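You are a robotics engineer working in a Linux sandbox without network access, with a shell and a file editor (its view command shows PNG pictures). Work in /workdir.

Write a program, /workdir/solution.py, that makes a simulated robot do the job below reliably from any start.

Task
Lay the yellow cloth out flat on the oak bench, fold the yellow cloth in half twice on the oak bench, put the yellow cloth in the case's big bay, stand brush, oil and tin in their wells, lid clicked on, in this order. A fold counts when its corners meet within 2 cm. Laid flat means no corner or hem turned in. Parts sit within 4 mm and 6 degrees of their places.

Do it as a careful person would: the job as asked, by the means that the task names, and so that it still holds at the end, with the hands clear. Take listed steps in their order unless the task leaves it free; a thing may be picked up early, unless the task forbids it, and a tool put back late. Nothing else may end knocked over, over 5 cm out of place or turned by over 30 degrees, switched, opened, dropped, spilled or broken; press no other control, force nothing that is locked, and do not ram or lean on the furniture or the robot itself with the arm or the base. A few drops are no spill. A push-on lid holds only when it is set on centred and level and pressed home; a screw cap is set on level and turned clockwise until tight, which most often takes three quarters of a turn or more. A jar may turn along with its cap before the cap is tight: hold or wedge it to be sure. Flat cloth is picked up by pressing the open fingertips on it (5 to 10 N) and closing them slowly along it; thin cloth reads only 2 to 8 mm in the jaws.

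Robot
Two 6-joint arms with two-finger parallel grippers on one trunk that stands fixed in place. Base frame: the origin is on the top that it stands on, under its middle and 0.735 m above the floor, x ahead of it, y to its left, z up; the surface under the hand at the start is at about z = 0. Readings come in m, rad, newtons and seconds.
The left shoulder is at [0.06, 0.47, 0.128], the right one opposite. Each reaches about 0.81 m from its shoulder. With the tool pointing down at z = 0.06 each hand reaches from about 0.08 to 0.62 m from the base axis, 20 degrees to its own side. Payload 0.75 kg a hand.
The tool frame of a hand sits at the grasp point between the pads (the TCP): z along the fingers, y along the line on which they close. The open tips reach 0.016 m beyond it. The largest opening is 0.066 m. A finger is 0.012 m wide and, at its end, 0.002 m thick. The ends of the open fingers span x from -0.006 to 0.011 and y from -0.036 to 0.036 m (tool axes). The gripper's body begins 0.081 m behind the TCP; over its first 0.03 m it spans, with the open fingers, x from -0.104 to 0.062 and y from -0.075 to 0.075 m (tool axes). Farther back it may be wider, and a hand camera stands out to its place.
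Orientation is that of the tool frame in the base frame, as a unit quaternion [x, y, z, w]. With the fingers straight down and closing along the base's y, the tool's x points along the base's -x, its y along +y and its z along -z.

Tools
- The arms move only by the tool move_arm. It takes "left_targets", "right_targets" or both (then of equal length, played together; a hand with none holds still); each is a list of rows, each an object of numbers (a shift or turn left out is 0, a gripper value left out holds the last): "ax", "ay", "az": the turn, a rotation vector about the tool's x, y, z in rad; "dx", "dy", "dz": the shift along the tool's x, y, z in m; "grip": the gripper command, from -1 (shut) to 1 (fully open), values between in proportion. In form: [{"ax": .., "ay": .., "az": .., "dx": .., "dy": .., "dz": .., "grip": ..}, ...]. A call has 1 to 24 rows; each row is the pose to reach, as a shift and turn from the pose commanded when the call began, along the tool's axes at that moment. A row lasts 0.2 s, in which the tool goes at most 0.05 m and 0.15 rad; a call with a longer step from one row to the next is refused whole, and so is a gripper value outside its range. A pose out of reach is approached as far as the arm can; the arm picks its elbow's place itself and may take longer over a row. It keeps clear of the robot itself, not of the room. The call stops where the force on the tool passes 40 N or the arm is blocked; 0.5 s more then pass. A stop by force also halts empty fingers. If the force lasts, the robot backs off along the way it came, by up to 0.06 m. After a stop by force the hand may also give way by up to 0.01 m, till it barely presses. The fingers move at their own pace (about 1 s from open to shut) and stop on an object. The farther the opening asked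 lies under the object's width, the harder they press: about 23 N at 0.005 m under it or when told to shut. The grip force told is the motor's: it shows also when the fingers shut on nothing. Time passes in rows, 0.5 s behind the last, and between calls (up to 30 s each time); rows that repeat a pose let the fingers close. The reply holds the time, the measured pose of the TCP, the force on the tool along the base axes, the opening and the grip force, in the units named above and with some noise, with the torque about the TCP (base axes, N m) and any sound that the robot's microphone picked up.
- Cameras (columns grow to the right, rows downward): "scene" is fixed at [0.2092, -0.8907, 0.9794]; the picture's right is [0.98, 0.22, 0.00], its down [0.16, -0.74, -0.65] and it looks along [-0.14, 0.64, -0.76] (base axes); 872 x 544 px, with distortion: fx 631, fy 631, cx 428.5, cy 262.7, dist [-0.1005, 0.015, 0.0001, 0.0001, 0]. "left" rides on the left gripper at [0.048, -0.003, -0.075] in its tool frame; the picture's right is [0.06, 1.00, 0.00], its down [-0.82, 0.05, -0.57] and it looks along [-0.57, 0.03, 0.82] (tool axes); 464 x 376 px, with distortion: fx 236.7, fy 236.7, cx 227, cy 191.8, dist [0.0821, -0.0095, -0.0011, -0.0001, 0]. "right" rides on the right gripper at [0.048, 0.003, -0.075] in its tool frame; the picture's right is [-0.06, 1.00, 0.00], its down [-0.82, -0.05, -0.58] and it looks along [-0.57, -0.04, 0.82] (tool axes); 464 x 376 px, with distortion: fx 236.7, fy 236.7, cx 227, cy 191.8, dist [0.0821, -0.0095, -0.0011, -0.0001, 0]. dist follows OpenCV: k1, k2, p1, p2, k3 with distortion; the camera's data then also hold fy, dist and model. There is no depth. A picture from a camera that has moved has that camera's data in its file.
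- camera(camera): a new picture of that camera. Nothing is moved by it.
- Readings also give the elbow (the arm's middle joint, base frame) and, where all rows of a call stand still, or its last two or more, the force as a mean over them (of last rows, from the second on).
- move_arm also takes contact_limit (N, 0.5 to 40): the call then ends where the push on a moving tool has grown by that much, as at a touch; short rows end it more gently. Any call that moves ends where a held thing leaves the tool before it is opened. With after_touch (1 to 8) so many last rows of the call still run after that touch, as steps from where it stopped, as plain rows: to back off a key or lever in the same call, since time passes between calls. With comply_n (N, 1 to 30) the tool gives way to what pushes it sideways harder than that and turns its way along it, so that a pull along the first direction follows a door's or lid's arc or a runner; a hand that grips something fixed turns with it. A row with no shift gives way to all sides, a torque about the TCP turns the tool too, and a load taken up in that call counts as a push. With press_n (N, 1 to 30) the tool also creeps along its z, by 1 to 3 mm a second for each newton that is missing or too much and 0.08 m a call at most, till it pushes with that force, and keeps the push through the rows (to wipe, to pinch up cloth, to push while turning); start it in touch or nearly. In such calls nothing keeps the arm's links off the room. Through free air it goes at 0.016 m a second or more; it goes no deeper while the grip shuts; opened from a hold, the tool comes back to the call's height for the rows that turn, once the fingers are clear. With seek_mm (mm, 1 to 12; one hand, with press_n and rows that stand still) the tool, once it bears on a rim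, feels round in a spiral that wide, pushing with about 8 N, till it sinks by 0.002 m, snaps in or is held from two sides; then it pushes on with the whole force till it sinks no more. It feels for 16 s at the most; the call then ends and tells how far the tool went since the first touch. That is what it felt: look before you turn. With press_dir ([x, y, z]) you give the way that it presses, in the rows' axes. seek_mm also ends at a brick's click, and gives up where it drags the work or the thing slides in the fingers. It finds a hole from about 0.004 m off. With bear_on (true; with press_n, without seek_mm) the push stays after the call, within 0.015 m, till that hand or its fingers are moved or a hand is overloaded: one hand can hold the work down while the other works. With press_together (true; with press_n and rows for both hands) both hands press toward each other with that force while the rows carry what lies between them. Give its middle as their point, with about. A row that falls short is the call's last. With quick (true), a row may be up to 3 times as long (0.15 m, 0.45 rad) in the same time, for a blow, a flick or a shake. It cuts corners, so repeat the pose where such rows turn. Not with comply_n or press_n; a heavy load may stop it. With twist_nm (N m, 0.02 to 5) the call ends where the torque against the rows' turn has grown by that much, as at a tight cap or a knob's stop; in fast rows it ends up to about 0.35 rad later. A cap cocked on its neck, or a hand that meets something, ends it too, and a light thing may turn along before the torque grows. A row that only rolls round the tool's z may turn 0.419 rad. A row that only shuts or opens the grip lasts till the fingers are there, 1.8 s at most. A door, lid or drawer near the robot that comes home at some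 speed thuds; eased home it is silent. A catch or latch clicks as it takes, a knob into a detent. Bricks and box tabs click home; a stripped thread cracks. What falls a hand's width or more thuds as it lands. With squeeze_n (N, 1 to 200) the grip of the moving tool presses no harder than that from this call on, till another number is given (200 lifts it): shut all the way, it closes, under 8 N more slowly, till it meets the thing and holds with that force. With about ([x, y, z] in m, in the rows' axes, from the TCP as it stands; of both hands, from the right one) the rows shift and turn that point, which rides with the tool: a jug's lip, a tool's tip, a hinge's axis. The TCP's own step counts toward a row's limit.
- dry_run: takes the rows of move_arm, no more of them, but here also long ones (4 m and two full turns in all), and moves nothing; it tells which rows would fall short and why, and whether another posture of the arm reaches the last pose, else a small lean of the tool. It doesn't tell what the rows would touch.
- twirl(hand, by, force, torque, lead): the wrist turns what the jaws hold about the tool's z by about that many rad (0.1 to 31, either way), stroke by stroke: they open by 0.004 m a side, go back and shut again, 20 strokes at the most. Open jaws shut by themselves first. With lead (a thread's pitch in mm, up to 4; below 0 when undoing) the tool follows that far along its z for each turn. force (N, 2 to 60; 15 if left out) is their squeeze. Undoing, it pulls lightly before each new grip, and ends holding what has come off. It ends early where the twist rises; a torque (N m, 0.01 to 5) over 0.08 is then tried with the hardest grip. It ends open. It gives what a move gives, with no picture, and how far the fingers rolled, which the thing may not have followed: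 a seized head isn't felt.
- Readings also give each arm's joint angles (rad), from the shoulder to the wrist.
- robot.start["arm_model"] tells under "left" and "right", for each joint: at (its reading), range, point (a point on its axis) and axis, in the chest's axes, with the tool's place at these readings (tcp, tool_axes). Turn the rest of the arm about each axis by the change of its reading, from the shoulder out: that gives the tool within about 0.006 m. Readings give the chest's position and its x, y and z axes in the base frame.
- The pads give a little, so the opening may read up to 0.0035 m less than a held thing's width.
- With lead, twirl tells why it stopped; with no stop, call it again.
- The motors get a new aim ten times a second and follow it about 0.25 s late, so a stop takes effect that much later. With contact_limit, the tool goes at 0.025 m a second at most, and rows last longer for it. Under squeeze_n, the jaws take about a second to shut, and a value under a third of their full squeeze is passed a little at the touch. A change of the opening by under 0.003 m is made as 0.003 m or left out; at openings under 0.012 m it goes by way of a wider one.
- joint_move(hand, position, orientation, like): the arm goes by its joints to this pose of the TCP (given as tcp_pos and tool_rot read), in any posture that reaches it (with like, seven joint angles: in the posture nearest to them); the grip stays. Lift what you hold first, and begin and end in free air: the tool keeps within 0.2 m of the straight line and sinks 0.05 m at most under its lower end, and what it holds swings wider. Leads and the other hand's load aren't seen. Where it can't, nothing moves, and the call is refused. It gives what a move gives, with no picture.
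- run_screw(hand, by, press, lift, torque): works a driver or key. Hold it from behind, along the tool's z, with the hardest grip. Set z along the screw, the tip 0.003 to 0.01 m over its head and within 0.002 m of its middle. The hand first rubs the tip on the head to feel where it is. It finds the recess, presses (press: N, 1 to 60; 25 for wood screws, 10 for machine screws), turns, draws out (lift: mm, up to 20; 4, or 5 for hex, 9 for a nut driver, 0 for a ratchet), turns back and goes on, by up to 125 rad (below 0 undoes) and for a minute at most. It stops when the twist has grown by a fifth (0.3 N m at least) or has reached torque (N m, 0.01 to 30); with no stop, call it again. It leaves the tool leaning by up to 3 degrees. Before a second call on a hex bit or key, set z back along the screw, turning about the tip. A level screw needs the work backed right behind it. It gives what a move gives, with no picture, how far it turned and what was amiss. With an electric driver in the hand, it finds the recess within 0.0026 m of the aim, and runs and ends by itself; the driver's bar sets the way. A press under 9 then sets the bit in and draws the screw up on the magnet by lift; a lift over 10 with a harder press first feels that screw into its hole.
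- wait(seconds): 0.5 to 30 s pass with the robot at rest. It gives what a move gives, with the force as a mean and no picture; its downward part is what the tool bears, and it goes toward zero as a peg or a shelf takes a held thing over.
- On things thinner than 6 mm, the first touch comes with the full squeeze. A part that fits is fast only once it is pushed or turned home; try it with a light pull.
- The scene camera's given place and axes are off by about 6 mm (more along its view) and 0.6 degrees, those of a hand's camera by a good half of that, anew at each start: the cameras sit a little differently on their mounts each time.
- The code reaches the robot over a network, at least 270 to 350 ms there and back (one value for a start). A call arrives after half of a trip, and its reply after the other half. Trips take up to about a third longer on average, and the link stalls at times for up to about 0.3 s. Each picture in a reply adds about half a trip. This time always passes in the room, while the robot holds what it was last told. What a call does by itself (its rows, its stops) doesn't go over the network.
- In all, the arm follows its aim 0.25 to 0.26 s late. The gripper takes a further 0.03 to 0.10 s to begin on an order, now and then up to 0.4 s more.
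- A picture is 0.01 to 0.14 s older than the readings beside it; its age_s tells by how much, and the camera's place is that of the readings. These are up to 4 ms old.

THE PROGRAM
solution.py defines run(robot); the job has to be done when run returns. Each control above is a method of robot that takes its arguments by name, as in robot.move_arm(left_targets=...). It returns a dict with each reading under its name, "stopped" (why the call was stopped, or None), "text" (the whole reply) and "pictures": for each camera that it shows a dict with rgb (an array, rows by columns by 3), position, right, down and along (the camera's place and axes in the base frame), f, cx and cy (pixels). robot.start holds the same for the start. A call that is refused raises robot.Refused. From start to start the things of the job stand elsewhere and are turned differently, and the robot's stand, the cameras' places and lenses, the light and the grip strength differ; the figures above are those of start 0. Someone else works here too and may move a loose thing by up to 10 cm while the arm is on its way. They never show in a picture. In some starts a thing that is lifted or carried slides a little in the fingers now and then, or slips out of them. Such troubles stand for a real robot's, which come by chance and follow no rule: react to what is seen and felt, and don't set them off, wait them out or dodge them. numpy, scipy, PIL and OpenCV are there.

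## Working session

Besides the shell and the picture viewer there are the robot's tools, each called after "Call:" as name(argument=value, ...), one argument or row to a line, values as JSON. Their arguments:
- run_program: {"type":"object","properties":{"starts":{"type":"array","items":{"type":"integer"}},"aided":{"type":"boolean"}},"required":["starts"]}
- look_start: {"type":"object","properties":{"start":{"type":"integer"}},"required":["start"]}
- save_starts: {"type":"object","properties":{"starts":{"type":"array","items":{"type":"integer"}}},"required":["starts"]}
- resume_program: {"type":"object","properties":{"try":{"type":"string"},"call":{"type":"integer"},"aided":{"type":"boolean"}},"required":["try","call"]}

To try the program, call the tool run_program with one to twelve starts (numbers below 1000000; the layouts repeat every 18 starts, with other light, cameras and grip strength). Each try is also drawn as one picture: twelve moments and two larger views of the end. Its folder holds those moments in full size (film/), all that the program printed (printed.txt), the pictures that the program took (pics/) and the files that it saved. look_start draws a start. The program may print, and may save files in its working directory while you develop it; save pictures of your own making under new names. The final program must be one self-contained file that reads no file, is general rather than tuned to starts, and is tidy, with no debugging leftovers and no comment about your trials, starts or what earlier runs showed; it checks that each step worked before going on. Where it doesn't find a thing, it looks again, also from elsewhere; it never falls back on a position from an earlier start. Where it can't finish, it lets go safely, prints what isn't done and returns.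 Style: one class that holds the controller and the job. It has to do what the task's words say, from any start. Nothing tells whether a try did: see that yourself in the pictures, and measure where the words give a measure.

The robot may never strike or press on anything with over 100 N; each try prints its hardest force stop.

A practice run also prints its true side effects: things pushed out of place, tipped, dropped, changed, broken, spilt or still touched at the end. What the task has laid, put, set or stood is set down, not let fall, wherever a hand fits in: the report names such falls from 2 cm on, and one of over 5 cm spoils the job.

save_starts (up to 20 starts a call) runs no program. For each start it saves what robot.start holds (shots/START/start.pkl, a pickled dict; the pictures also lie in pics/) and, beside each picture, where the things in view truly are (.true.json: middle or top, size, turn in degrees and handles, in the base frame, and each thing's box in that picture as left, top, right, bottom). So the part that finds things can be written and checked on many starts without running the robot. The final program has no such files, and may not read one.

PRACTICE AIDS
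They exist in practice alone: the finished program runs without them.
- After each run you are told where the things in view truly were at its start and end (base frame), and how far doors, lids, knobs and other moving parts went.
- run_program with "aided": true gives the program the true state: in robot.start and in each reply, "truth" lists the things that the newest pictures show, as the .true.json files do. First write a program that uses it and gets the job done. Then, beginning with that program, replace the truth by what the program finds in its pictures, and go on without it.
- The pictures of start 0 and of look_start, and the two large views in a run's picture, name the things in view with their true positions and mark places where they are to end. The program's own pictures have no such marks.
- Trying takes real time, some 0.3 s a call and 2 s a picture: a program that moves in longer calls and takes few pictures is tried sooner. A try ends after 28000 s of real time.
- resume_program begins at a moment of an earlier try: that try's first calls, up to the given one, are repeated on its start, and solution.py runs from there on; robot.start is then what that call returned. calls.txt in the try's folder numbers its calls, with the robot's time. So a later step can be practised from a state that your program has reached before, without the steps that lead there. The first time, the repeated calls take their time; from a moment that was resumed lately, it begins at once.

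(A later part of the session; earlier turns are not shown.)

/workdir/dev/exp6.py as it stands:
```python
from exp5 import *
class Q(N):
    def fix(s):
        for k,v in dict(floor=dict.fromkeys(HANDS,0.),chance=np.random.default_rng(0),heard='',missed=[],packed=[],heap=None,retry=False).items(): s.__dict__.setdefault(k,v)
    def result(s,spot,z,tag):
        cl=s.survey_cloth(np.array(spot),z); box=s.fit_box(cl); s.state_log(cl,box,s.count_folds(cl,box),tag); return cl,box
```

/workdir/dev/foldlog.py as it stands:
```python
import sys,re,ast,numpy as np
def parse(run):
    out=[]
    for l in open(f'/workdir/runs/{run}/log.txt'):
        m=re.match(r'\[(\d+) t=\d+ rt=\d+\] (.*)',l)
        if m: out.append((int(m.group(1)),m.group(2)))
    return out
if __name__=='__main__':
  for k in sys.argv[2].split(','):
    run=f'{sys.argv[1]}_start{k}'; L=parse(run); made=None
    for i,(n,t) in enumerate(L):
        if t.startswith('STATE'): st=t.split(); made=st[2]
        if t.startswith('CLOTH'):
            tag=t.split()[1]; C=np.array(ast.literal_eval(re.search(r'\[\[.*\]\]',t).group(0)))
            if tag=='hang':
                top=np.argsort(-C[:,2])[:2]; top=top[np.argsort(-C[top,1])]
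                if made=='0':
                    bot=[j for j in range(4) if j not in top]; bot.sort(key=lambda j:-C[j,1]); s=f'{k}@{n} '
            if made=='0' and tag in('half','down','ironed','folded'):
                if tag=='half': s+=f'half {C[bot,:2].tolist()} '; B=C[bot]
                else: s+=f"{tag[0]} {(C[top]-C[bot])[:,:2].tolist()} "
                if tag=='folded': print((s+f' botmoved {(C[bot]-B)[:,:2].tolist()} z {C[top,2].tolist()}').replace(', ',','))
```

```bash
cd /workdir/dev; wc -l parts/*; cat parts/45_fold*
```

```text
   294 parts/00_head.py
   334 parts/10_motion.py
   281 parts/20_calib.py
   108 parts/30_cloth_see.py
   350 parts/40_cloth_do.py
   248 parts/45_fold.py
   146 parts/50_things_see.py
   274 parts/60_things_do.py
    33 parts/90_work.py
  2068 total
    # ------------------------------------------------------------------ folding

    def plan_first_fold(self, box):
        """How the hands take the two far corners of the flat cloth, or None."""
        ends = [box.tips[np.argmax(box.tips @ [1, side])] for side in (1, -1)]
        inward = heading(ends[0] - ends[1]) + np.pi / 2
        plans = [(0.8 * (left + right), self.plan_bites([cloth_tip(ends[0], inward + np.pi / 4 + left),
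                                                         cloth_tip(ends[1], inward - np.pi / 4 - right)], (1, -1)))
                 for left, right in product((0.0, 0.25, 0.5), repeat=2)]
        return min((plan for plan in plans if plan[1]), key=lambda plan: plan[0] + plan[1].cost, default=(0, None))[1]

    def corner_ahead(self, view, side):
        """The left (`side` 1) or right (-1) corner of the half that has been laid on the bench, or None."""
        cloth = self.map_cloth([view], LAYER)
        if cloth is None or (cloth.outline[:, 0] > TURNING_POINT[0] + 0.1).sum() < 30:
            return None
        k = np.where(cloth.outline[:, 0] > TURNING_POINT[0] + 0.1, cloth.outline @ [1.0, side], -np.inf).argmax()
        ring = project(view, edge_ring(at(cloth.outline[k], LAYER), 0.006, 12)[0])
        seen = in_picture(view, ring).all() and sample(view.robot, ring).max() < 0.5
        self.note("corner", view.camera, side, cloth.outline[k], seen, tip_angles(cloth.outline, 14)[k].round(2))
        return cloth.outline[k] if seen and tip_angles(cloth.outline, 14)[k] < 2.5 else None

    def lay_lower_half(self, yaws):
        """Draw the hanging cloth backwards over the bench; returns its trailing corners if they lie well."""
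        looking = {"left": -1.35, "right": 1.35}
        self.move_pair(*[self.pair(TURNING_POINT + [x, 0.0], FOLD_SPAN, z,
                                   {hand: yaws[hand] + share * (looking[hand] - yaws[hand]) for hand in HANDS},
                                   lean=np.array([0.2 * share, 0.0])) for x, z, share in LOWER_HALF], step=0.02)
        self.call("wait", seconds=0.5)
        views = [self.look(hand) for hand in HANDS]
        self.gaps('half')
        sighted = [[self.corner_ahead(view, side) for view in views[::side]] for side in (1, -1)]
        for left, right in product(*sighted):
            if left is not None and right is not None and abs(norm(left - right) - 0.305) < 0.025:
                return np.array([left, right])
        return None

    def first_fold(self, bites):
        """Hang the cloth from an edge, lay its lower half down backwards and its upper half forwards onto it.

        Says whether the corners were put on those beneath.
        """
        if not self.take(bites):
            return False
        self.C("taken")
        swing = wrap(np.pi / 2 - heading(bites.left.grip - bites.right.grip))
        yaws = {"left": bites.left.yaw + swing, "right": bites.right.yaw + swing}
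        self.hang(bites, TURNING_POINT + [0.3, 0.0], FOLD_SPAN, yaws)
        for tries_left in (2, 1, 0):
            corners = self.lay_lower_half(yaws)
            if corners is not None or not tries_left or not self.holds_cloth(*HANDS):
                break
            self.move_pair(*[self.pair(TURNING_POINT + [x, 0.0], FOLD_SPAN, z, yaws) for x, z in ((0.12, 0.28), (0.25, 0.35))])
        if corners is None or not self.holds_cloth(*HANDS):
            self.move_pair(self.pair(TURNING_POINT, FOLD_SPAN, 0.012, yaws), step=0.02)
            self.let_go(*HANDS)
            return False
        angle = heading(corners[0] - corners[1])
        forward, left = along(angle - np.pi / 2), along(angle)
        start = TURNING_POINT + [0.035, 0.0]
        target = corners.mean(0) - FIRST_INSET * forward
        turned = {hand: yaw + angle - np.pi / 2 for hand, yaw in yaws.items()}
        self.move_pair(*[self.pair(start + share * (target - start), FOLD_SPAN, z, turned,
                                   np.pi / 2 + min(1, 2 * share) * (angle - np.pi / 2))
                         for share, z in ((0.35, 0.125), (0.6, 0.1), (0.82, 0.06), (0.96, 0.03))], step=0.02)
        self.move_pair(self.pair(target, FOLD_SPAN, 0.012, turned, angle), step=0.01)
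        self.gaps('down'); self.st('left'); self.st('right')
        held = self.holds_cloth(*HANDS)
        self.let_go_flat({"left": unit(forward + left), "right": unit(forward - left)}, 2)
        self.gaps('folded')
        return held

    def plan_second_fold(self, box):
        """How the hands take the left end of the strip, at its open corners and at its fold; or None."""
        taken, goals = ([np.argmax(box.corners @ [side, end]) for side in (1, -1)] for end in (1, -1))
        forward = heading(box.corners[goals].mean(0) - box.corners[taken].mean(0))
        if norm(box.corners[goals[0]] - box.corners[taken[0]]) < 0.28:
            return None
        plans = [(0.8 * (abs(left) + 0.3 * abs(right)),
                  self.plan_bites([cloth_tip(box.tips[taken[0]], forward - np.pi / 4 + left, 2, opening=0.05),
                                   cloth_tip(box.tips[taken[1]], forward + np.pi / 4 + right, 2)], (1, sense)))
                 for left, right, sense in product((0.0, 0.2), (0.0, 0.15, 0.3, 0.45), (1, -1))]
        bites = min((plan for plan in plans if plan[1]), key=lambda plan: plan[0] + plan[1].cost, default=(0, None))[1]
        if bites:
            bites.goal, bites.forward = box.corners[goals[0]], forward
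            self.note("PLAN", [(round(b.yaw, 2), b.tilt, round(b.inward - forward, 2)) for b in (bites.left, bites.right)])
        return bites

    def shift_between(self, before, after, corner):
        """How far a corner of the cloth has moved from one view to the next."""
        spots, shifts = around(at(corner, 2 * LAYER), 0.03, 0.003), around(np.zeros(3), 0.025, 0.001)
        first, last = (ramp(sample(view.yellowness - view.redness, project(view, points)), 0.15, 0.55)
                       for view, points in ((before, spots), (after, spots + shifts[:, None])))
        misfits = ((last - first) ** 2).mean(1)
        self.note("shift", shifts[misfits.argmin(), :2], misfits.min().round(4), first.mean().round(2))
        return shifts[misfits.argmin(), :2] * (misfits.min() < 0.03 and first.mean() > 0.1)

    def second_fold(self, bites):
        """Carry the strip's left end over to its right end and lay it down there; says whether it was held all the way.

        The end turns over on the way, so the jaws turn to let it trail from their other side.
        """
        if not self.take(bites):
            return False
        self.C("taken")
        before = self.look("scene")
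        forward, across = along(bites.forward), along(bites.forward + np.pi / 2)
        start, span = (bites.left.grip + bites.right.grip) / 2, norm(bites.left.grip - bites.right.grip) + 0.013

        def carry(middle, z, share, lean=0.0, splay=0.0):
            yaws = {hand: bite.yaw - share * (wrap(bite.inward - bites.forward) + side * np.pi / 4)
                    for hand, bite, side in zip(HANDS, (bites.left, bites.right), (-1, 1))}
            self.move_pair(self.pair(middle, span, z, yaws, heading(across), lean * forward, splay), step=0.013)
            self.C(f"carry {self.pose('left')[0].round(3)} {self.pose('right')[0].round(3)} {self.opening('left')}")

        carry(start + 0.02 * forward, 0.035, 0.0)
        carry(start + 0.06 * forward, 0.075, 0.2)
        self.left_behind("left", bites.left)
        end = bites.goal - SECOND_INSET[0] * forward - (SECOND_INSET[1] + span / 2) * across
        for short, *stop in FOLD_ARC[:4]:
            carry(end - short * forward, *stop)
        end = end + self.shift_between(before, self.look("scene"), bites.goal)
        for short, *stop in FOLD_ARC[4:]:
            carry(end - short * forward, *stop)
        self.settle(*HANDS, within=0.0015, tries=2)
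        self.gaps('down'); self.st('left'); self.st('right'); self.pic('left', 'down')
        held = self.holds_cloth(*HANDS)
        self.unroll({"right": unit(forward - across), "left": unit(forward + across)})
        self.gaps('folded')
        return held

    def unroll(self, outward):
        """Let go of turned-over corners {hand: outward}, which curl back, and stroke them flat one after the other."""
        grips = {hand: self.pose(hand) for hand in outward}

        def stop(hand, out, z, opening, lean=0.0):
            tip, rotation = grips[hand]
            tip = at(tip[:2] + out * outward[hand], z + self.floor[hand] + lean * opening / 2)
            leant = hand_down(heading(-rotation[:, 0]), lean * outward[hand]) if lean else rotation
            return tip, self.reachable(hand, tip, leant), opening

        self.move({hand: [stop(hand, *entry) for entry in ((0.002, 0.02, 0.012), (0.006, 0.026, 0.03), (0.008, 0.032, 0.05),
                                                           (0.008, 0.032, 0.05), (0.0, 0.05, 0.05), (0.0, 0.08, 0.044))]
                   for hand in outward}, step=0.008)
        self.C("opened"); self.pic('left', 'opened'); self.pic('right', 'opened')
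        for hand in list(outward)[::-1]:
            self.park(other(hand))
            self.travel(hand, *stop(hand, -0.004, 0.05, 0.044, 0.35), height=0.06)
            self.go(hand, *[stop(hand, out, z, 0.044, 0.35) for out, z in ((-0.004, 0.014), (0.02, 0.013), (0.046, 0.012), (0.046, 0.05))],
                    step=0.006)
            self.C("released"); self.pic(hand, 'swept')
            self.go(hand, *[stop(hand, 0.006, 0.055, 0.0)] * 2)
            for out in (0.006, 0.02, 0.032):
                self.go(hand, *[stop(hand, out, z, 0.0) for z in (0.026, 0.014, 0.002, 0.002, 0.026)], step=0.008, free=False)
                self.C("ironed")
            self.go(hand, stop(hand, 0.02, 0.07, 0.02)); self.pic(hand, 'ironed')

    def count_folds(self, cloth, box):
        """How often the cloth lies folded, going by its outline; None unless it is flat or neatly folded."""
        if box is None:
            return None
        short, long = sorted((box.sides[::2], box.sides[1::2]), key=sum)
        if short.min() > 0.29 and cloth.area > 0.089 and box.bulge < 0.012:
            return 0 if (box.blunt < np.where(box.points < 2.05, 0.028, 0.016)).all() else None
        if long.min() > 0.29 and 0.135 < short.min() and short.max() < 0.175 and box.bulge < 0.014:
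            return 1
        if box.sides.min() > 0.13 and box.sides.max() < 0.185 and box.bulge < 0.02:
            return 2
        return None

    def pack_cloth(self):
        """Lay the cloth flat, fold it twice and put it in the bay, starting over where a step has gone wrong."""
        made, spot = None, None
        for _ in range(ROUNDS):
            cloth = self.survey_cloth(spot, 0.003 + LAYER * (made or 0))
            box = self.fit_box(cloth)
            seen = self.count_folds(cloth, box)
            self.state_log(cloth, box, seen, made)
            made = seen if seen in (0, made) else None
            if made == 2:
                self.find_case()
                if self.stow(box):
                    if self.lies_in_bay():
                        return
                    made, spot = None, None
                continue
            bites = None if made is None else (self.plan_first_fold, self.plan_second_fold)[made](box)
            if bites:
                made += (self.first_fold, self.second_fold)[made](bites)
                self.last_round = SimpleNamespace(points=[], edge=False, area=0.0)
                spot = np.array([0.25, 0.04 if made < 2 else -0.04])
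                continue
            plan = self.choose_spread(cloth, False)
            self.maps[-1]["tips"] = plan and plan.tips
            if plan is None or self.ground(np.c_[cloth.outline, 0 * cloth.outline[:, 0]]).mean() > 0.3 * CASE_BLOCK:
                self.fetch(cloth)
            else:
                self.spread(cloth, plan)
            made, spot = None, CLOTH_SPOT
        raise Unfinished("the cloth could not be laid flat, folded and put in the bay")

    def slide(self, hand, spot, shift):
        """Press the fingertips on the folded cloth and draw it over the bench."""
        rotation = self.upright(hand, at(spot + shift, 0.05), heading(shift))
        self.travel(hand, at(spot, 0.05), rotation, 0.05, height=0.08)
        self.go(hand, (at(spot, 0.012), rotation), step=0.008)
        position, axes = self.arms[hand].command
        self.send({hand: [(position + at(share * shift, 0.0), axes, 0.05) for share in np.r_[0, 0, np.linspace(0, 1, 8), 1]]},
                  press_n=3, press_dir=self.press_way(hand))
        self.go(hand, (at(self.pose(hand)[0], 0.07), rotation), step=0.015)
        self.gaps('slid')

    def stow(self, box):
        """Draw the folded cloth by the middle of its right edge over the case's wall into the bay; says whether it took it."""
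        hand = "right"
        far, near = (box.corners[np.argmax(box.corners @ way)] for way in ([1, -1], [-1, -1]))
        inward = heading(far - near) + np.pi / 2
        bite = self.plan_bite(hand, cloth_tip((far + near) / 2, inward, layers=4, pointed=False, opening=0.056), -1)
        self.park("left")
        if bite is None:
            self.slide(hand, box.corners.mean(0) + 0.04 * along(inward), 0.035 * along(inward))
            return False
        if not self.pinch(hand, bite):
            self.let_go(hand)
            return False
        self.go(hand, (at(bite.grip + 0.015 * along(inward), 0.055), bite.rotation), step=0.015)
        self.gaps('raised')
        self.left_behind(hand, bite)
        start, goal = bite.grip, self.from_case(BAY_MIDDLE + [0.0, -0.036, 0.0])[:2]
        swing = wrap(self.case[2] + np.pi / 2 - inward)
        tips = [(at(start + [min(1, 2 * share), share] * (goal - start), z), min(1, 2 * share))
                for share, z in ((0.1, 0.06), (0.5, 0.06), (0.75, 0.055), (0.92, 0.04), (1.0, 0.024))]
        self.go(hand, *[(tip, self.upright(hand, tip, bite.yaw + share * swing)) for tip, share in tips], step=0.012)
        self.gaps('in')
        self.let_go_flat({hand: along(inward + swing + np.pi)}, 4, (0.0, 0.02), CASE_FLOOR)
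        self.gaps('bay')
        return True

    def lies_in_bay(self):
        """Look whether the cloth lies folded between the bay's walls."""
        cloth = self.map_cloth([self.find_case()], 0.012)
        if cloth is None:
            return False
        local = (cloth.outline - self.case[:2]) @ about_z(self.case[2])[:2, :2]
        box = self.fit_box(cloth)
        self.state_log(cloth, box, self.count_folds(cloth, box), 'bay')
        self.note("bay margin", (BAY_HALF - np.abs(local - BAY_MIDDLE[:2]).max(0)))
        return (np.abs(local - BAY_MIDDLE[:2]) < BAY_HALF).all() and self.count_folds(cloth, box) == 2
```

```bash
cd /workdir/dev; cat exp7.py; cat ev.py
```

```text
from exp6 import *
class L(Q,P):
    tt=P.tt
    def lab(s,until=800):
        made,spot,ears,stows=None,None,0,0
        while True:
            cloth=s.survey_cloth(spot,0.003+LAYER*(made or 0)); box=s.fit_box(cloth); seen=s.count_folds(cloth,box); s.state_log(cloth,box,seen,made)
            was=made
            if made and seen!=made and box is not None and s.thing('cloth')['lies_open']<(0,.56,.36)[made]: s.say('FORCED'); seen=made
            made=seen if seen in (0,made) else None
            if made==2:
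                s.find_case(); stows+=1
                if s.stow(box): s.lies_in_bay(); s.pic('scene'); return
                if s.reading['clock']>until+60 or stows>3: return
                continue
            if s.reading['clock']>until-(130 if made is None else 0): return
            nearly=cloth.area>.091 and box is not None and box.sides.min()>.285
            ears=ears+1 if nearly else 0
            if nearly and (ears==1 or (made is None and ears in (2,4,5,7,8))):
                plans=[s.plan_stroke(box,k) for k in np.argsort(-box.blunt)[:2] if box.blunt[k]>.014]
                s.say('STROKES',[p and (p.hand,mm(p.path[0][0]),mm(p.path[-1][0])) for p in plans])
                if any(plans):
                    [s.stroke(p) for p in plans if p]; made,spot=None,CLOTH_SPOT; continue
            bites=None if made is None else (s.plan_first_fold,s.plan_second_fold)[made](box)
            if bites:
                made+=(s.first_fold,s.second_fold)[made](bites); s.last_round=SimpleNamespace(points=[],edge=False,area=0.0); ears=0
                spot=np.array([.25,.04 if made<2 else -.04]); continue
            if made is not None: s.say('NO FOLD PLAN')
            s.say('EARS',ears); plan=s.choose_spread(cloth,seen in (1,2) or (was and cloth.area<.058) or (s.last_round.edge and cloth.area<.058),ears==6); s.maps[-1]["tips"]=plan and plan.tips
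            if plan is None or s.ground(np.c_[cloth.outline,0*cloth.outline[:,0]]).mean()>0.3*CASE_BLOCK: s.fetch(cloth)
            else: s.spread(cloth,plan)
            made,spot=None,CLOTH_SPOT
import sys,re,ast,glob,numpy as np
from foldlog import parse
from itertools import combinations
P=lambda t:np.array(ast.literal_eval(re.search(r'\[\[.*\]\]',t).group(0)))
f=lambda a:str(np.round(a).astype(int).tolist()).replace(' ','')
n2=lambda v:int(round(np.hypot(*v[:2])))
def gap(T):
    g=[n2(T[i]-T[j]) for i,j in combinations(range(4),2)]; return max(g)
def g1(T):
    a=min(([(0,1),(2,3)],[(0,3),(1,2)]),key=lambda p:sum(n2(T[i]-T[j]) for i,j in p)); a=sorted(a,key=lambda p:-T[p[0],1]); return [n2(T[i]-T[j]) for i,j in a]
if __name__=='__main__':
 for d in sorted(glob.glob(f'/workdir/runs/{sys.argv[1]}_start*'),key=lambda d:int(d.split('start')[1])):
    o=[]
    for n,t in parse(d.split('/')[-1]):
        if t.startswith('STATE'):
            m=re.match(r'STATE seen (\S+) made (\S+) area (\S+) open (\S+) (.*)',t); op=float(m[4]); b=ast.literal_eval(m[5])
            o.append(f'|@{n} {int(op*100)}'+(f' S{m[1]}' if m[1]!='None' else '')+(f' b{f(b[2])}' if op>.9 and b else ''))
        elif t.startswith('STROKES'): o.append('str%d'%t.count("('"))
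        elif t.startswith('CLOTH folded'): T=P(t); o.append('F'+(f(g1(T)) if gap(T)>250 else f'2:{gap(T)}'))
        elif t.startswith('CLOTH bay'): o.append(f'BAY:{gap(P(t))}')
        elif t.startswith('CLOTH slid'): o.append(f'slid:{gap(P(t))}')
        elif t.startswith('pinch') and 'False' in t: o.append('miss')
        elif t.startswith('left behind'): o.append('lb%.2f'%float(t.split()[-1]))
        elif 'NO FOLD' in t or 'Error' in t: o.append(t[:30])
    print(d.split('start')[1],' '.join(o))
```

```bash
cd /workdir/dev; cat parts/40_cloth_do.py
```

```text
    # ------------------------------------------------------------------ handling the cloth

    def press_way(self, hand):
        """The way to press, in the rows' axes, so that the soft arm pushes straight down."""
        arm = self.arms[hand]
        outward = unit(self.pose(hand)[0][:2] - SHOULDERS[hand])
        return (arm.command[1].T @ unit(at(-0.3 * outward, -1.0))).tolist()

    def holds_cloth(self, *hands):
        return all(0.0004 < self.opening(hand) < 0.02 for hand in hands)

    def plan_bite(self, hand, tip, sense, avoid=None, floor=0.0):
        """A pinch at a tip of the cloth's outline: one finger beside the cloth, the other on it; or None.

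        The hand tilts about its closing line where it must.
        """
        waist = heading(tip.point - SHOULDERS[hand])
        yaw = waist + wrap(tip.inward + sense * np.pi / 2 - waist)
        for tilt in (0.0, 0.15, -0.15, 0.3, -0.3, 0.4, -0.4, 0.5, -0.5, 0.6, -0.6):
            bite = SimpleNamespace(**vars(tip), yaw=yaw, tilt=tilt)
            self.aim_bite(bite, bite.point, bite.layers)
            poses = [(at(xy, floor + z), bite.rotation) for xy, z in ((bite.spot, 0.0), (bite.spot, 0.05), (bite.grip, 0.0))]
            if self.things_gap(*poses[0], bite.opening) > 0.005 and all(
                    self.slack(hand, *pose) > 0.05 and room_gap(*pose) > 0.012
                    and (avoid is None or hands_gap(pose, avoid) > 0.015) for pose in poses):
                return bite
        return None

    @staticmethod
    def aim_bite(bite, point, layers):
        """Set where the jaws come down and end, and how they roll as they close, so that the outer finger scrapes the bench."""
        bite.point = point
        bite.spot, bite.grip = (point + (share * bite.opening - bite.outside) * along(bite.inward) for share in (0.5, 1.0))
        bite.openings = np.linspace(bite.opening, 0.0, int(bite.opening / 0.006) + 1)
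        rolls = (layers - 0.7) * PRESSED_LAYER / np.clip(bite.openings, 0.015, bite.opening - bite.outside - 0.006)
        bite.rotations = [hand_down(bite.yaw, bite.tilt * along(bite.yaw) + roll * (bite.outside > 0) * along(bite.inward))
                          for roll in rolls]
        bite.rotation = bite.rotations[0]

    def plan_bites(self, tips, senses):
        """Pinches for both hands (left, right), with a pose in which the left one waits for the right; or None."""
        left, free = self.plan_bite("left", tips[0], senses[0]), self.plan_bite("right", tips[1], senses[1])
        if not left or not free:
            return None
        tip, toward = at(left.grip, 0.016), heading(tips[1].point - tips[0].point)
        best = None
        for lean, aside in [(0.0, 0.0), *product((0.35, 0.55, 0.75), (0.0, 0.6, -0.6, 1.1, -1.1))]:
            waiting = self.upright("left", tip, left.yaw, lean * along(toward + aside))
            clear = self.slack("left", tip, waiting) > 0.05 and min(room_gap(tip, waiting), self.things_gap(tip, waiting, 0.0)) > 0.01
            right = clear and self.plan_bite("right", tips[1], senses[1], (tip, waiting))
            cost = right and abs(left.tilt) + abs(right.tilt) + 0.2 * lean
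            if right and (best is None or cost < best.cost):
                best = SimpleNamespace(left=left, right=right, waiting=waiting, cost=cost)
                if abs(right.tilt) <= abs(free.tilt):
                    break
        return best

    def sight_tip(self, hand, bite):
        """Where the hovering hand sees the tip that it is to pinch, or None."""
        view = self.look(hand)
        band = 0.018 if bite.pointed else 0.003
        points = at(bite.point, 0.0) + grid((-0.03, 0.04), (-band, band + 0.0005), 0.001, LAYER) @ about_z(bite.inward).T
        yellow = sample(view.yellowness - view.redness, project(view, points)) > 0.34
        inside = np.flatnonzero(np.convolve(yellow.any(1), np.ones(8), "valid") == 8)
        if not len(inside):
            return None
        first = inside[0]
        if first == 0:
            return None if yellow[0].mean() > 0.5 else bite.point
        return points[first, int(round(np.nonzero(yellow[first:first + 3])[1].mean())), :2]

    def nip(self, hand, bite, floor=0.0):
        """Press the open fingertips down, close them toward the inner one and lift a little; says whether they hold cloth."""
        spot, rotation, opening = bite.spot, bite.rotation, bite.opening
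        heights = (floor + 0.035, floor + 0.007 + PRESSED_LAYER * bite.layers)
        if self.go(hand, *[(at(spot, z), rotation, opening) for z in heights], step=0.008):
            return False
        position, axes = self.arms[hand].command
        rows = [(position + at((opening - now) / 2 * along(bite.inward), 0.0) - (turned - rotation) @ TIP,
                 turned @ rotation.T @ axes, now) for turned, now in zip(bite.rotations, bite.openings)]
        if self.send({hand: rows[:1] * 4 + rows + rows[-1:] * 5}, press_n=8, press_dir=self.press_way(hand)):
            self.set_jaws([hand], [0.0] * 3)
        self.st(hand, 'closed')
        self.floor[hand] = self.pose(hand)[0][2] - floor - PRESSED_LAYER * bite.layers - 0.005 * abs(bite.tilt)
        self.go(hand, *[(at(bite.grip, floor + 0.02), rotation)] * 2)
        self.note("pinch", hand, bite.point, "yaw", round(bite.yaw, 2), "tilt", bite.tilt, self.holds_cloth(hand), self.opening(hand))
        if self.holds_cloth(hand):
            return True
        self.set_jaws([hand], [0.02] * 2)
        return False

    def pinch(self, hand, bite):
        """Look at a tip of the cloth from close above and take it, in up to three ways."""
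        for again, extra in enumerate((0.0, -1.0, 1.5)):
            if self.travel(hand, at(bite.spot, 0.0) - 0.06 * bite.rotation[:, 2], bite.rotation, OPEN,
                           height=0.04 if again else 0.09):
                return False
            point = self.sight_tip(hand, bite)
            self.note("sighted", hand, None if point is None else ((point - bite.point) * 1000).round())
            if point is None:
                return False
            bite.opening += 0.004 * bool(again)
            self.aim_bite(bite, point, bite.layers + extra)
            if self.nip(hand, bite):
                return True
        return False

    def take(self, bites):
        """Pinch with the left hand and then with the right; if either fails, both let go."""
        self.make_room("right", (at(bites.left.spot, 0.05), bites.left.rotation))
        for hand, bite in zip(HANDS, (bites.left, bites.right)):
            if not self.pinch(hand, bite):
                self.missed.append(bite.point)
                self.let_go(hand)
                if hand == "right":
                    self.set_down("left")
                return False
            if hand == "left":
                self.go("left", (at(bite.grip, 0.016), bites.waiting))
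        return True

    def left_behind(self, hand, bite):
        """Whether the raised hand sees a layer that still lies where it pinched."""
        view = self.look(hand)
        pixels = project(view, at(bite.point, 0.0) + grid((0.002, 0.02), (-0.012, 0.012), 0.002, LAYER) @ about_z(bite.inward).T)
        seen = in_picture(view, pixels) & (sample(view.robot, pixels) < 0.5)
        yellow = sample(view.yellowness - view.redness, pixels) > 0.34
        self.note("left behind", hand, seen.mean().round(2), (yellow & seen).sum() / max(1, seen.sum()))
        return (yellow & seen).sum() > 0.3 * max(seen.sum(), 20)

    def hang(self, bites, middle, span, yaws):
        """Lift the pinched cloth until it hangs from both hands, side by side over `middle`."""
        left, right = bites.left.grip, bites.right.grip
        start, angle, apart = (left + right) / 2, heading(left - right), norm(left - right)
        first = {"left": bites.left.yaw, "right": bites.right.yaw}
        self.move_pair(*[self.pair(start + share * (middle - start), apart + share * (span - apart), z,
                                   {hand: first[hand] + share * (yaws[hand] - first[hand]) for hand in HANDS},
                                   angle + share * wrap(np.pi / 2 - angle))
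                         for share, z in ((0.0, 0.05), (0.1, 0.13), (0.35, 0.22), (0.7, 0.3), (1.0, 0.34))], step=0.03)

    def set_down(self, *hands):
        """Lower these hands to the bench and let the cloth go."""
        self.move({hand: [(at(self.pose(hand)[0], 0.012), self.pose(hand)[1])] for hand in hands}, step=0.02)
        self.let_go(*hands)

    def let_go(self, *hands, rise=0.08):
        """Open the jaws a little where they are and draw the hands back."""
        self.set_jaws(hands, [min(OPEN, max(self.opening(hand) for hand in hands) + 0.014)] * 2)
        poses = {hand: self.pose(hand) for hand in hands}
        self.move({hand: [(tip - 0.025 * rotation[:, 2] + z * UP, rotation) for z in (0.005, rise)]
                   for hand, (tip, rotation) in poses.items()}, step=0.015)

    def let_go_flat(self, outward, layers, spots=CORNER_SPOTS, floor=0.0):
        """Let go of flaps that are to fall {hand: outward}, and press out the arches which the pinches leave behind them.

        The inner fingers stay where they are as the jaws open. `spots` are how far outward the shut fingertips then press.
        """
        grips = {hand: self.pose(hand) for hand in outward}

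        def visit(stops, **options):
            ways = {hand: [] for hand in grips}
            for hand, (out, z, opening) in product(grips, stops):
                tip = at(grips[hand][0][:2] + out * outward[hand], floor + self.floor[hand] + z)
                ways[hand].append((tip, self.reachable(hand, tip, grips[hand][1]), opening))
            self.move(ways, **options)

        stack = LAYER * layers
        visit([(out, stack + 0.009, opening) for out, opening in ((0.002, 0.012), (0.008, 0.018), (0.013, 0.024), (0.014, 0.024))], step=0.01)
        self.C("opened")
        visit([(0.02, stack + 0.02, 0.024), (0.036, stack + 0.024, 0.024), (0.03, 0.055, 0.024)], step=0.008)
        self.C("released")
        visit([(spots[0], 0.055, 0.0)] * 2)
        for spot in spots:
            visit([(spot, z, 0.0) for z in (stack + 0.018, stack + 0.006, stack / 2 - 0.002, stack / 2 - 0.002, stack + 0.018)],
                  step=0.008, free=False)
            self.C("ironed")
        visit([(spots[-1], 0.07, 0.02)])
        [self.pic(hand, 'ironed') for hand in grips if layers > 1]

    def pair(self, middle, span, z, yaws, angle=np.pi / 2, lean=(0.0, 0.0), splay=0.0):
        """Poses of both hands, `span` apart with the left one toward `angle`, leaning apart by `splay` as nearly as they can."""
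        best = (-np.inf, None)
        for apart, both in product(sorted(np.arange(0.0, 0.75, 0.07), key=lambda value: abs(value - splay)), (0.0, 0.1, 0.2, 0.3)):
            poses = {}
            for hand, side in zip(HANDS, (1, -1)):
                tip = at(middle + side * span / 2 * along(angle), z)
                poses[hand] = (tip, self.upright(hand, tip, yaws[hand], lean - (both + side * apart) * along(angle)))
            gap = min(hands_gap(*poses.values()) - 0.025, *(room_gap(*pose) - 0.015 for pose in poses.values()))
            best = max(best, (gap - 0.01 * apart, poses), key=lambda entry: entry[0])
            if gap > 0:
                return poses
        return best[1]

    def move_pair(self, *pairs, **options):
        return self.move({hand: [pair[hand] for pair in pairs] for hand in HANDS}, **options)

    # ------------------------------------------------------------------ laying the cloth flat

    def fetch(self, cloth):
        """Pinch the cloth wherever one hand gets at it, and lay it down in the middle of the bench."""
        cells = np.argwhere(cv2.erode(cloth.mask, disc(25)) if cloth.area > 0.015 else cloth.mask)
        for point in map_points(self.chance.permutation(cells)[:60]):
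            hand = "left" if point[1] > 0.0 else "right"
            local = (at(point, 0.0) - at(self.case, 0.0)) @ about_z(self.case[2])
            in_bay = (np.abs(local - BAY_MIDDLE)[:2] < BAY_HALF - 0.03).all()
            tip = cloth_tip(point, heading(cloth.middle - point), layers=2)
            tip.opening, tip.outside = 0.055, -0.001
            bites = [self.plan_bite(hand, tip, sense, floor=0.011 * in_bay) for sense in (1, -1)]
            bite = next((bite for bite in bites if bite), None)
            if bite and (in_bay or not self.ground(at(point, 0.0))):
                break
        else:
            raise Unfinished("the cloth lies where the hands cannot take it")
        self.park(other(hand))
        self.travel(hand, at(bite.spot, 0.08), bite.rotation, OPEN)
        if self.nip(hand, bite, 0.007 * in_bay):
            away = unit(CLOTH_SPOT - bite.grip if norm(CLOTH_SPOT - bite.grip) > 0.1 else [-1.0, 0.0])
            tips = [at(bite.grip, 0.15), at((bite.grip + CLOTH_SPOT) / 2 - 0.05 * away, 0.3)] + [
                at(CLOTH_SPOT + ahead * away, z) for ahead, z in ((-0.07, 0.3), (0.0, 0.18), (0.06, 0.07), (0.09, 0.025))]
            self.go(hand, *[(tip, self.upright(hand, tip, bite.yaw)) for tip in tips], step=0.025)
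        self.let_go(hand)

    def plan_stroke(self, box, k):
        """How one hand pins a hem while a finger of the other strokes along it and out over corner `k`; or None."""
        corner, plans = box.corners[k], []
        hand = "left" if corner[1] > CLOTH_SPOT[1] else "right"
        waist = heading(corner - SHOULDERS[hand])
        for step, sense, lean in product((1, -1), (1, -1), (0.35, 0.2, 0.1)):
            way, inward = unit(corner - box.corners[(k + step) % 4]), unit(box.corners[(k - step) % 4] - corner)
            spot, out = at(corner - 0.23 * way + 0.03 * inward, 0.0), unit(way - 0.4 * inward)
            pin = (spot, self.upright(other(hand), spot, heading(spot[:2] - SHOULDERS[other(hand)]), 0.2 * way))
            rotation = hand_down(waist + wrap(heading(out) + sense * np.pi / 2 - waist), lean * out)
            rotation = self.reachable(hand, at(corner, 0.06), rotation)
            jaws = 0.016 * rotation[:, 1] * np.sign(rotation[:2, 1] @ out)
            path = [(at(corner + ahead * way + aside * inward, 0.0) + jaws, rotation) for ahead, aside in STROKE]
            gap = min(0.02, self.slack(other(hand), *pin) / 5, room_gap(*pin), 3 * self.things_gap(*pin, 0.0),
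                      *(min(self.slack(hand, *pose) / 5, room_gap(*pose), hands_gap(pose, pin), 3 * self.things_gap(*pose, 0.032))
                        for pose in path))
            if gap > 0.01 and jaws[2] > 0.001:
                plans.append(SimpleNamespace(hand=hand, pin=pin, path=path, rating=gap + jaws[2] + 0.003 * self.chance.random()))
        return max(plans, key=lambda plan: plan.rating, default=None)

    def stroke(self, plan):
        """Stroke a pleat, an arch or a flap that lies on top out of a corner."""
        hand, holder = plan.hand, other(plan.hand)
        (spot, pinning), (start, rotation) = plan.pin, plan.path[0]
        self.make_room(hand, plan.pin)
        self.travel(holder, spot + 0.04 * UP, pinning, 0.0, height=0.08)
        self.go(holder, (spot + 0.008 * UP, pinning), step=0.008)
        self.set_jaws([holder], [0.0] * 6, press_n=12, press_dir=self.press_way(holder), bear_on=True)
        self.travel(hand, start + 0.04 * UP, rotation, 0.032, height=0.08)
        self.pic(hand, 'before'); self.C('before')
        self.go(hand, (start + 0.009 * UP, rotation), step=0.008)
        tips = [plan.path[0][0]] * 3 + [tip for a, b in zip(plan.path, plan.path[1:]) for tip in np.linspace(a[0], b[0], 5)[1:]]
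        position, axes = self.arms[hand].command
        self.send({hand: [(position + tip - start, axes, 0.032) for tip in tips]}, press_n=3, press_dir=self.press_way(hand))
        self.st(hand, f'stroked, wanted {plan.path[-1][0]}'); self.C('stroked')
        self.go(hand, *[(at(tip, z), rotation) for tip, z in ((self.pose(hand)[0], 0.03), (plan.path[1][0], 0.07))], step=0.015)
        self.pic(hand, 'after')
        self.go(holder, (spot + 0.07 * UP, pinning, 0.02), step=0.015)
        self.C('after')

    def plan_spread(self, tips, middle, flip=False):
        """How the hands take these two tips (left, right) and turn to lay the cloth by them, or None."""
        across = tips[0].point - tips[1].point
        side = np.sign(cross(middle - tips[1].point, across)) * (-1 if flip else 1)
        swing = wrap(np.pi / 2 - heading(across))
        plans = []
        for senses in product((1, -1), repeat=2):
            bites = self.plan_bites(tips, senses)
            if bites:
                yaws = {hand: bite.yaw + swing + np.clip(wrap(heading([side, -sign]) - bite.inward - swing), -0.9 - flip, 0.9 + flip)
                        for hand, bite, sign in zip(HANDS, (bites.left, bites.right), (1, -1))}
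                roll = max(abs(yaws["left"] + 1), abs(yaws["right"] - 1))
                if roll < 2.45:
                    plans.append(SimpleNamespace(bites=bites, yaws=yaws, side=side, tips=tips,
                                                 cost=0.6 * bites.cost + 0.1 * roll + 0.5 * max(0, abs(swing) - 1.3)))
        return min(plans, key=lambda plan: plan.cost, default=None)

    def choose_spread(self, cloth, doubled, flip=False):
        """The best two tips to spread the cloth by: like corners, an edge's length apart and on one side of it."""
        last = self.last_round
        gained = cloth.area > last.area + 0.012
        tips = self.cloth_tips(cloth)
        for tip in tips:
            if cloth.area < 0.085 and any(norm(tip.point - point) < 0.05 for point in last.points):
                tip.score += -1.5 if not gained else 0.1 if last.edge else -0.5
            tip.score += 0.2 * self.chance.random() - sum(norm(tip.point - point) < 0.03 for point in self.missed[-4:])
            if doubled:
                tip.opening, tip.outside = 0.045, -0.022
                tip.score += 4 * (tip.point[0] - cloth.middle[0]) * (not last.points)
        rated = []
        for two in combinations(tips, 2):
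            two = sorted(two, key=lambda tip: -tip.point[1])
            across = two[0].point - two[1].point
            offsets = cross(unit(across), cloth.outline - two[1].point)
            beyond = min(offsets.max(), -offsets.min())
            if norm(across) > 0.12:
                rated.append((two[0].score + two[1].score - 10 * beyond
                              - 5 * max(0, 0.29 - norm(across)) - 30 * max(0, norm(across) - 0.33), two))
        plans = []
        for rating, two in sorted(rated, key=lambda entry: -entry[0]):
            if plans and rating < max(score for score, _ in plans):
                break
            for order in (two, two[::-1]):
                plan = self.plan_spread(order, cloth.middle, flip) if order[0].point[1] > order[1].point[1] - 0.08 else None
                if plan:
                    plans.append((rating - plan.cost, plan))
        return max(plans, key=lambda entry: entry[0], default=(0, None))[1]

    def stretch(self, middle, span, z, yaws):
        """Draw the hands apart until the soft arms lag because the cloth is taut; returns the taut length."""
        least = 0.003
        while span < 0.335 and self.holds_cloth(*HANDS):
            span += 0.012
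            self.move_pair(self.pair(middle, span, z, yaws), step=0.004, free=False)
            lag = span - norm(self.pose("left")[0] - self.pose("right")[0])
            least = min(least, max(lag, 0.0))
            if lag - least > 0.006:
                return span - 1.8 * lag
        return span

    def spread(self, cloth, plan):
        """Take two tips, lift the cloth, stretch it and lay it down while drawing it along the bench."""
        if not self.take(plan.bites):
            return
        span = min(norm(plan.bites.left.grip - plan.bites.right.grip), 0.27)
        middle = CLOTH_SPOT + [0.06 * plan.side, 0.0]
        self.hang(plan.bites, middle, span, plan.yaws)
        span = self.stretch(middle, span, 0.34, plan.yaws)
        self.C(f"span {span:.3f} {self.opening('left')} {self.opening('right')}")
        y = CLOTH_SPOT[1] + max(0.0, span - 0.28) / 2
        stages = LAY_NEAR if plan.side > 0 else LAY_FAR
        holding = [hand for hand in HANDS if self.holds_cloth(hand)]
        if len(holding) == 1:
            hand, = holding
            self.park(other(hand))
            tips = [np.array([x, y, z]) for x, z in stages]
            self.go(hand, *[(tip, self.upright(hand, tip, plan.yaws[hand])) for tip in tips], step=0.025)
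        elif holding:
            self.move_pair(*[self.pair(np.array([x, y]), span, z, plan.yaws, lean=np.array([2.5 * max(0, x - 0.48), 0.0]))
                             for x, z in stages], step=0.02)
        edge = self.holds_cloth(*HANDS) and 0.245 < span < 0.305
        self.missed = []
        self.last_round = SimpleNamespace(points=[self.pose(hand)[0][:2] for hand in holding], edge=edge, area=cloth.area)
        if edge:
            self.let_go_flat({hand: unit([-plan.side, side]) for hand, side in zip(HANDS, (1, -1))}, 1)
        else:
            self.let_go(*(holding or HANDS))
```

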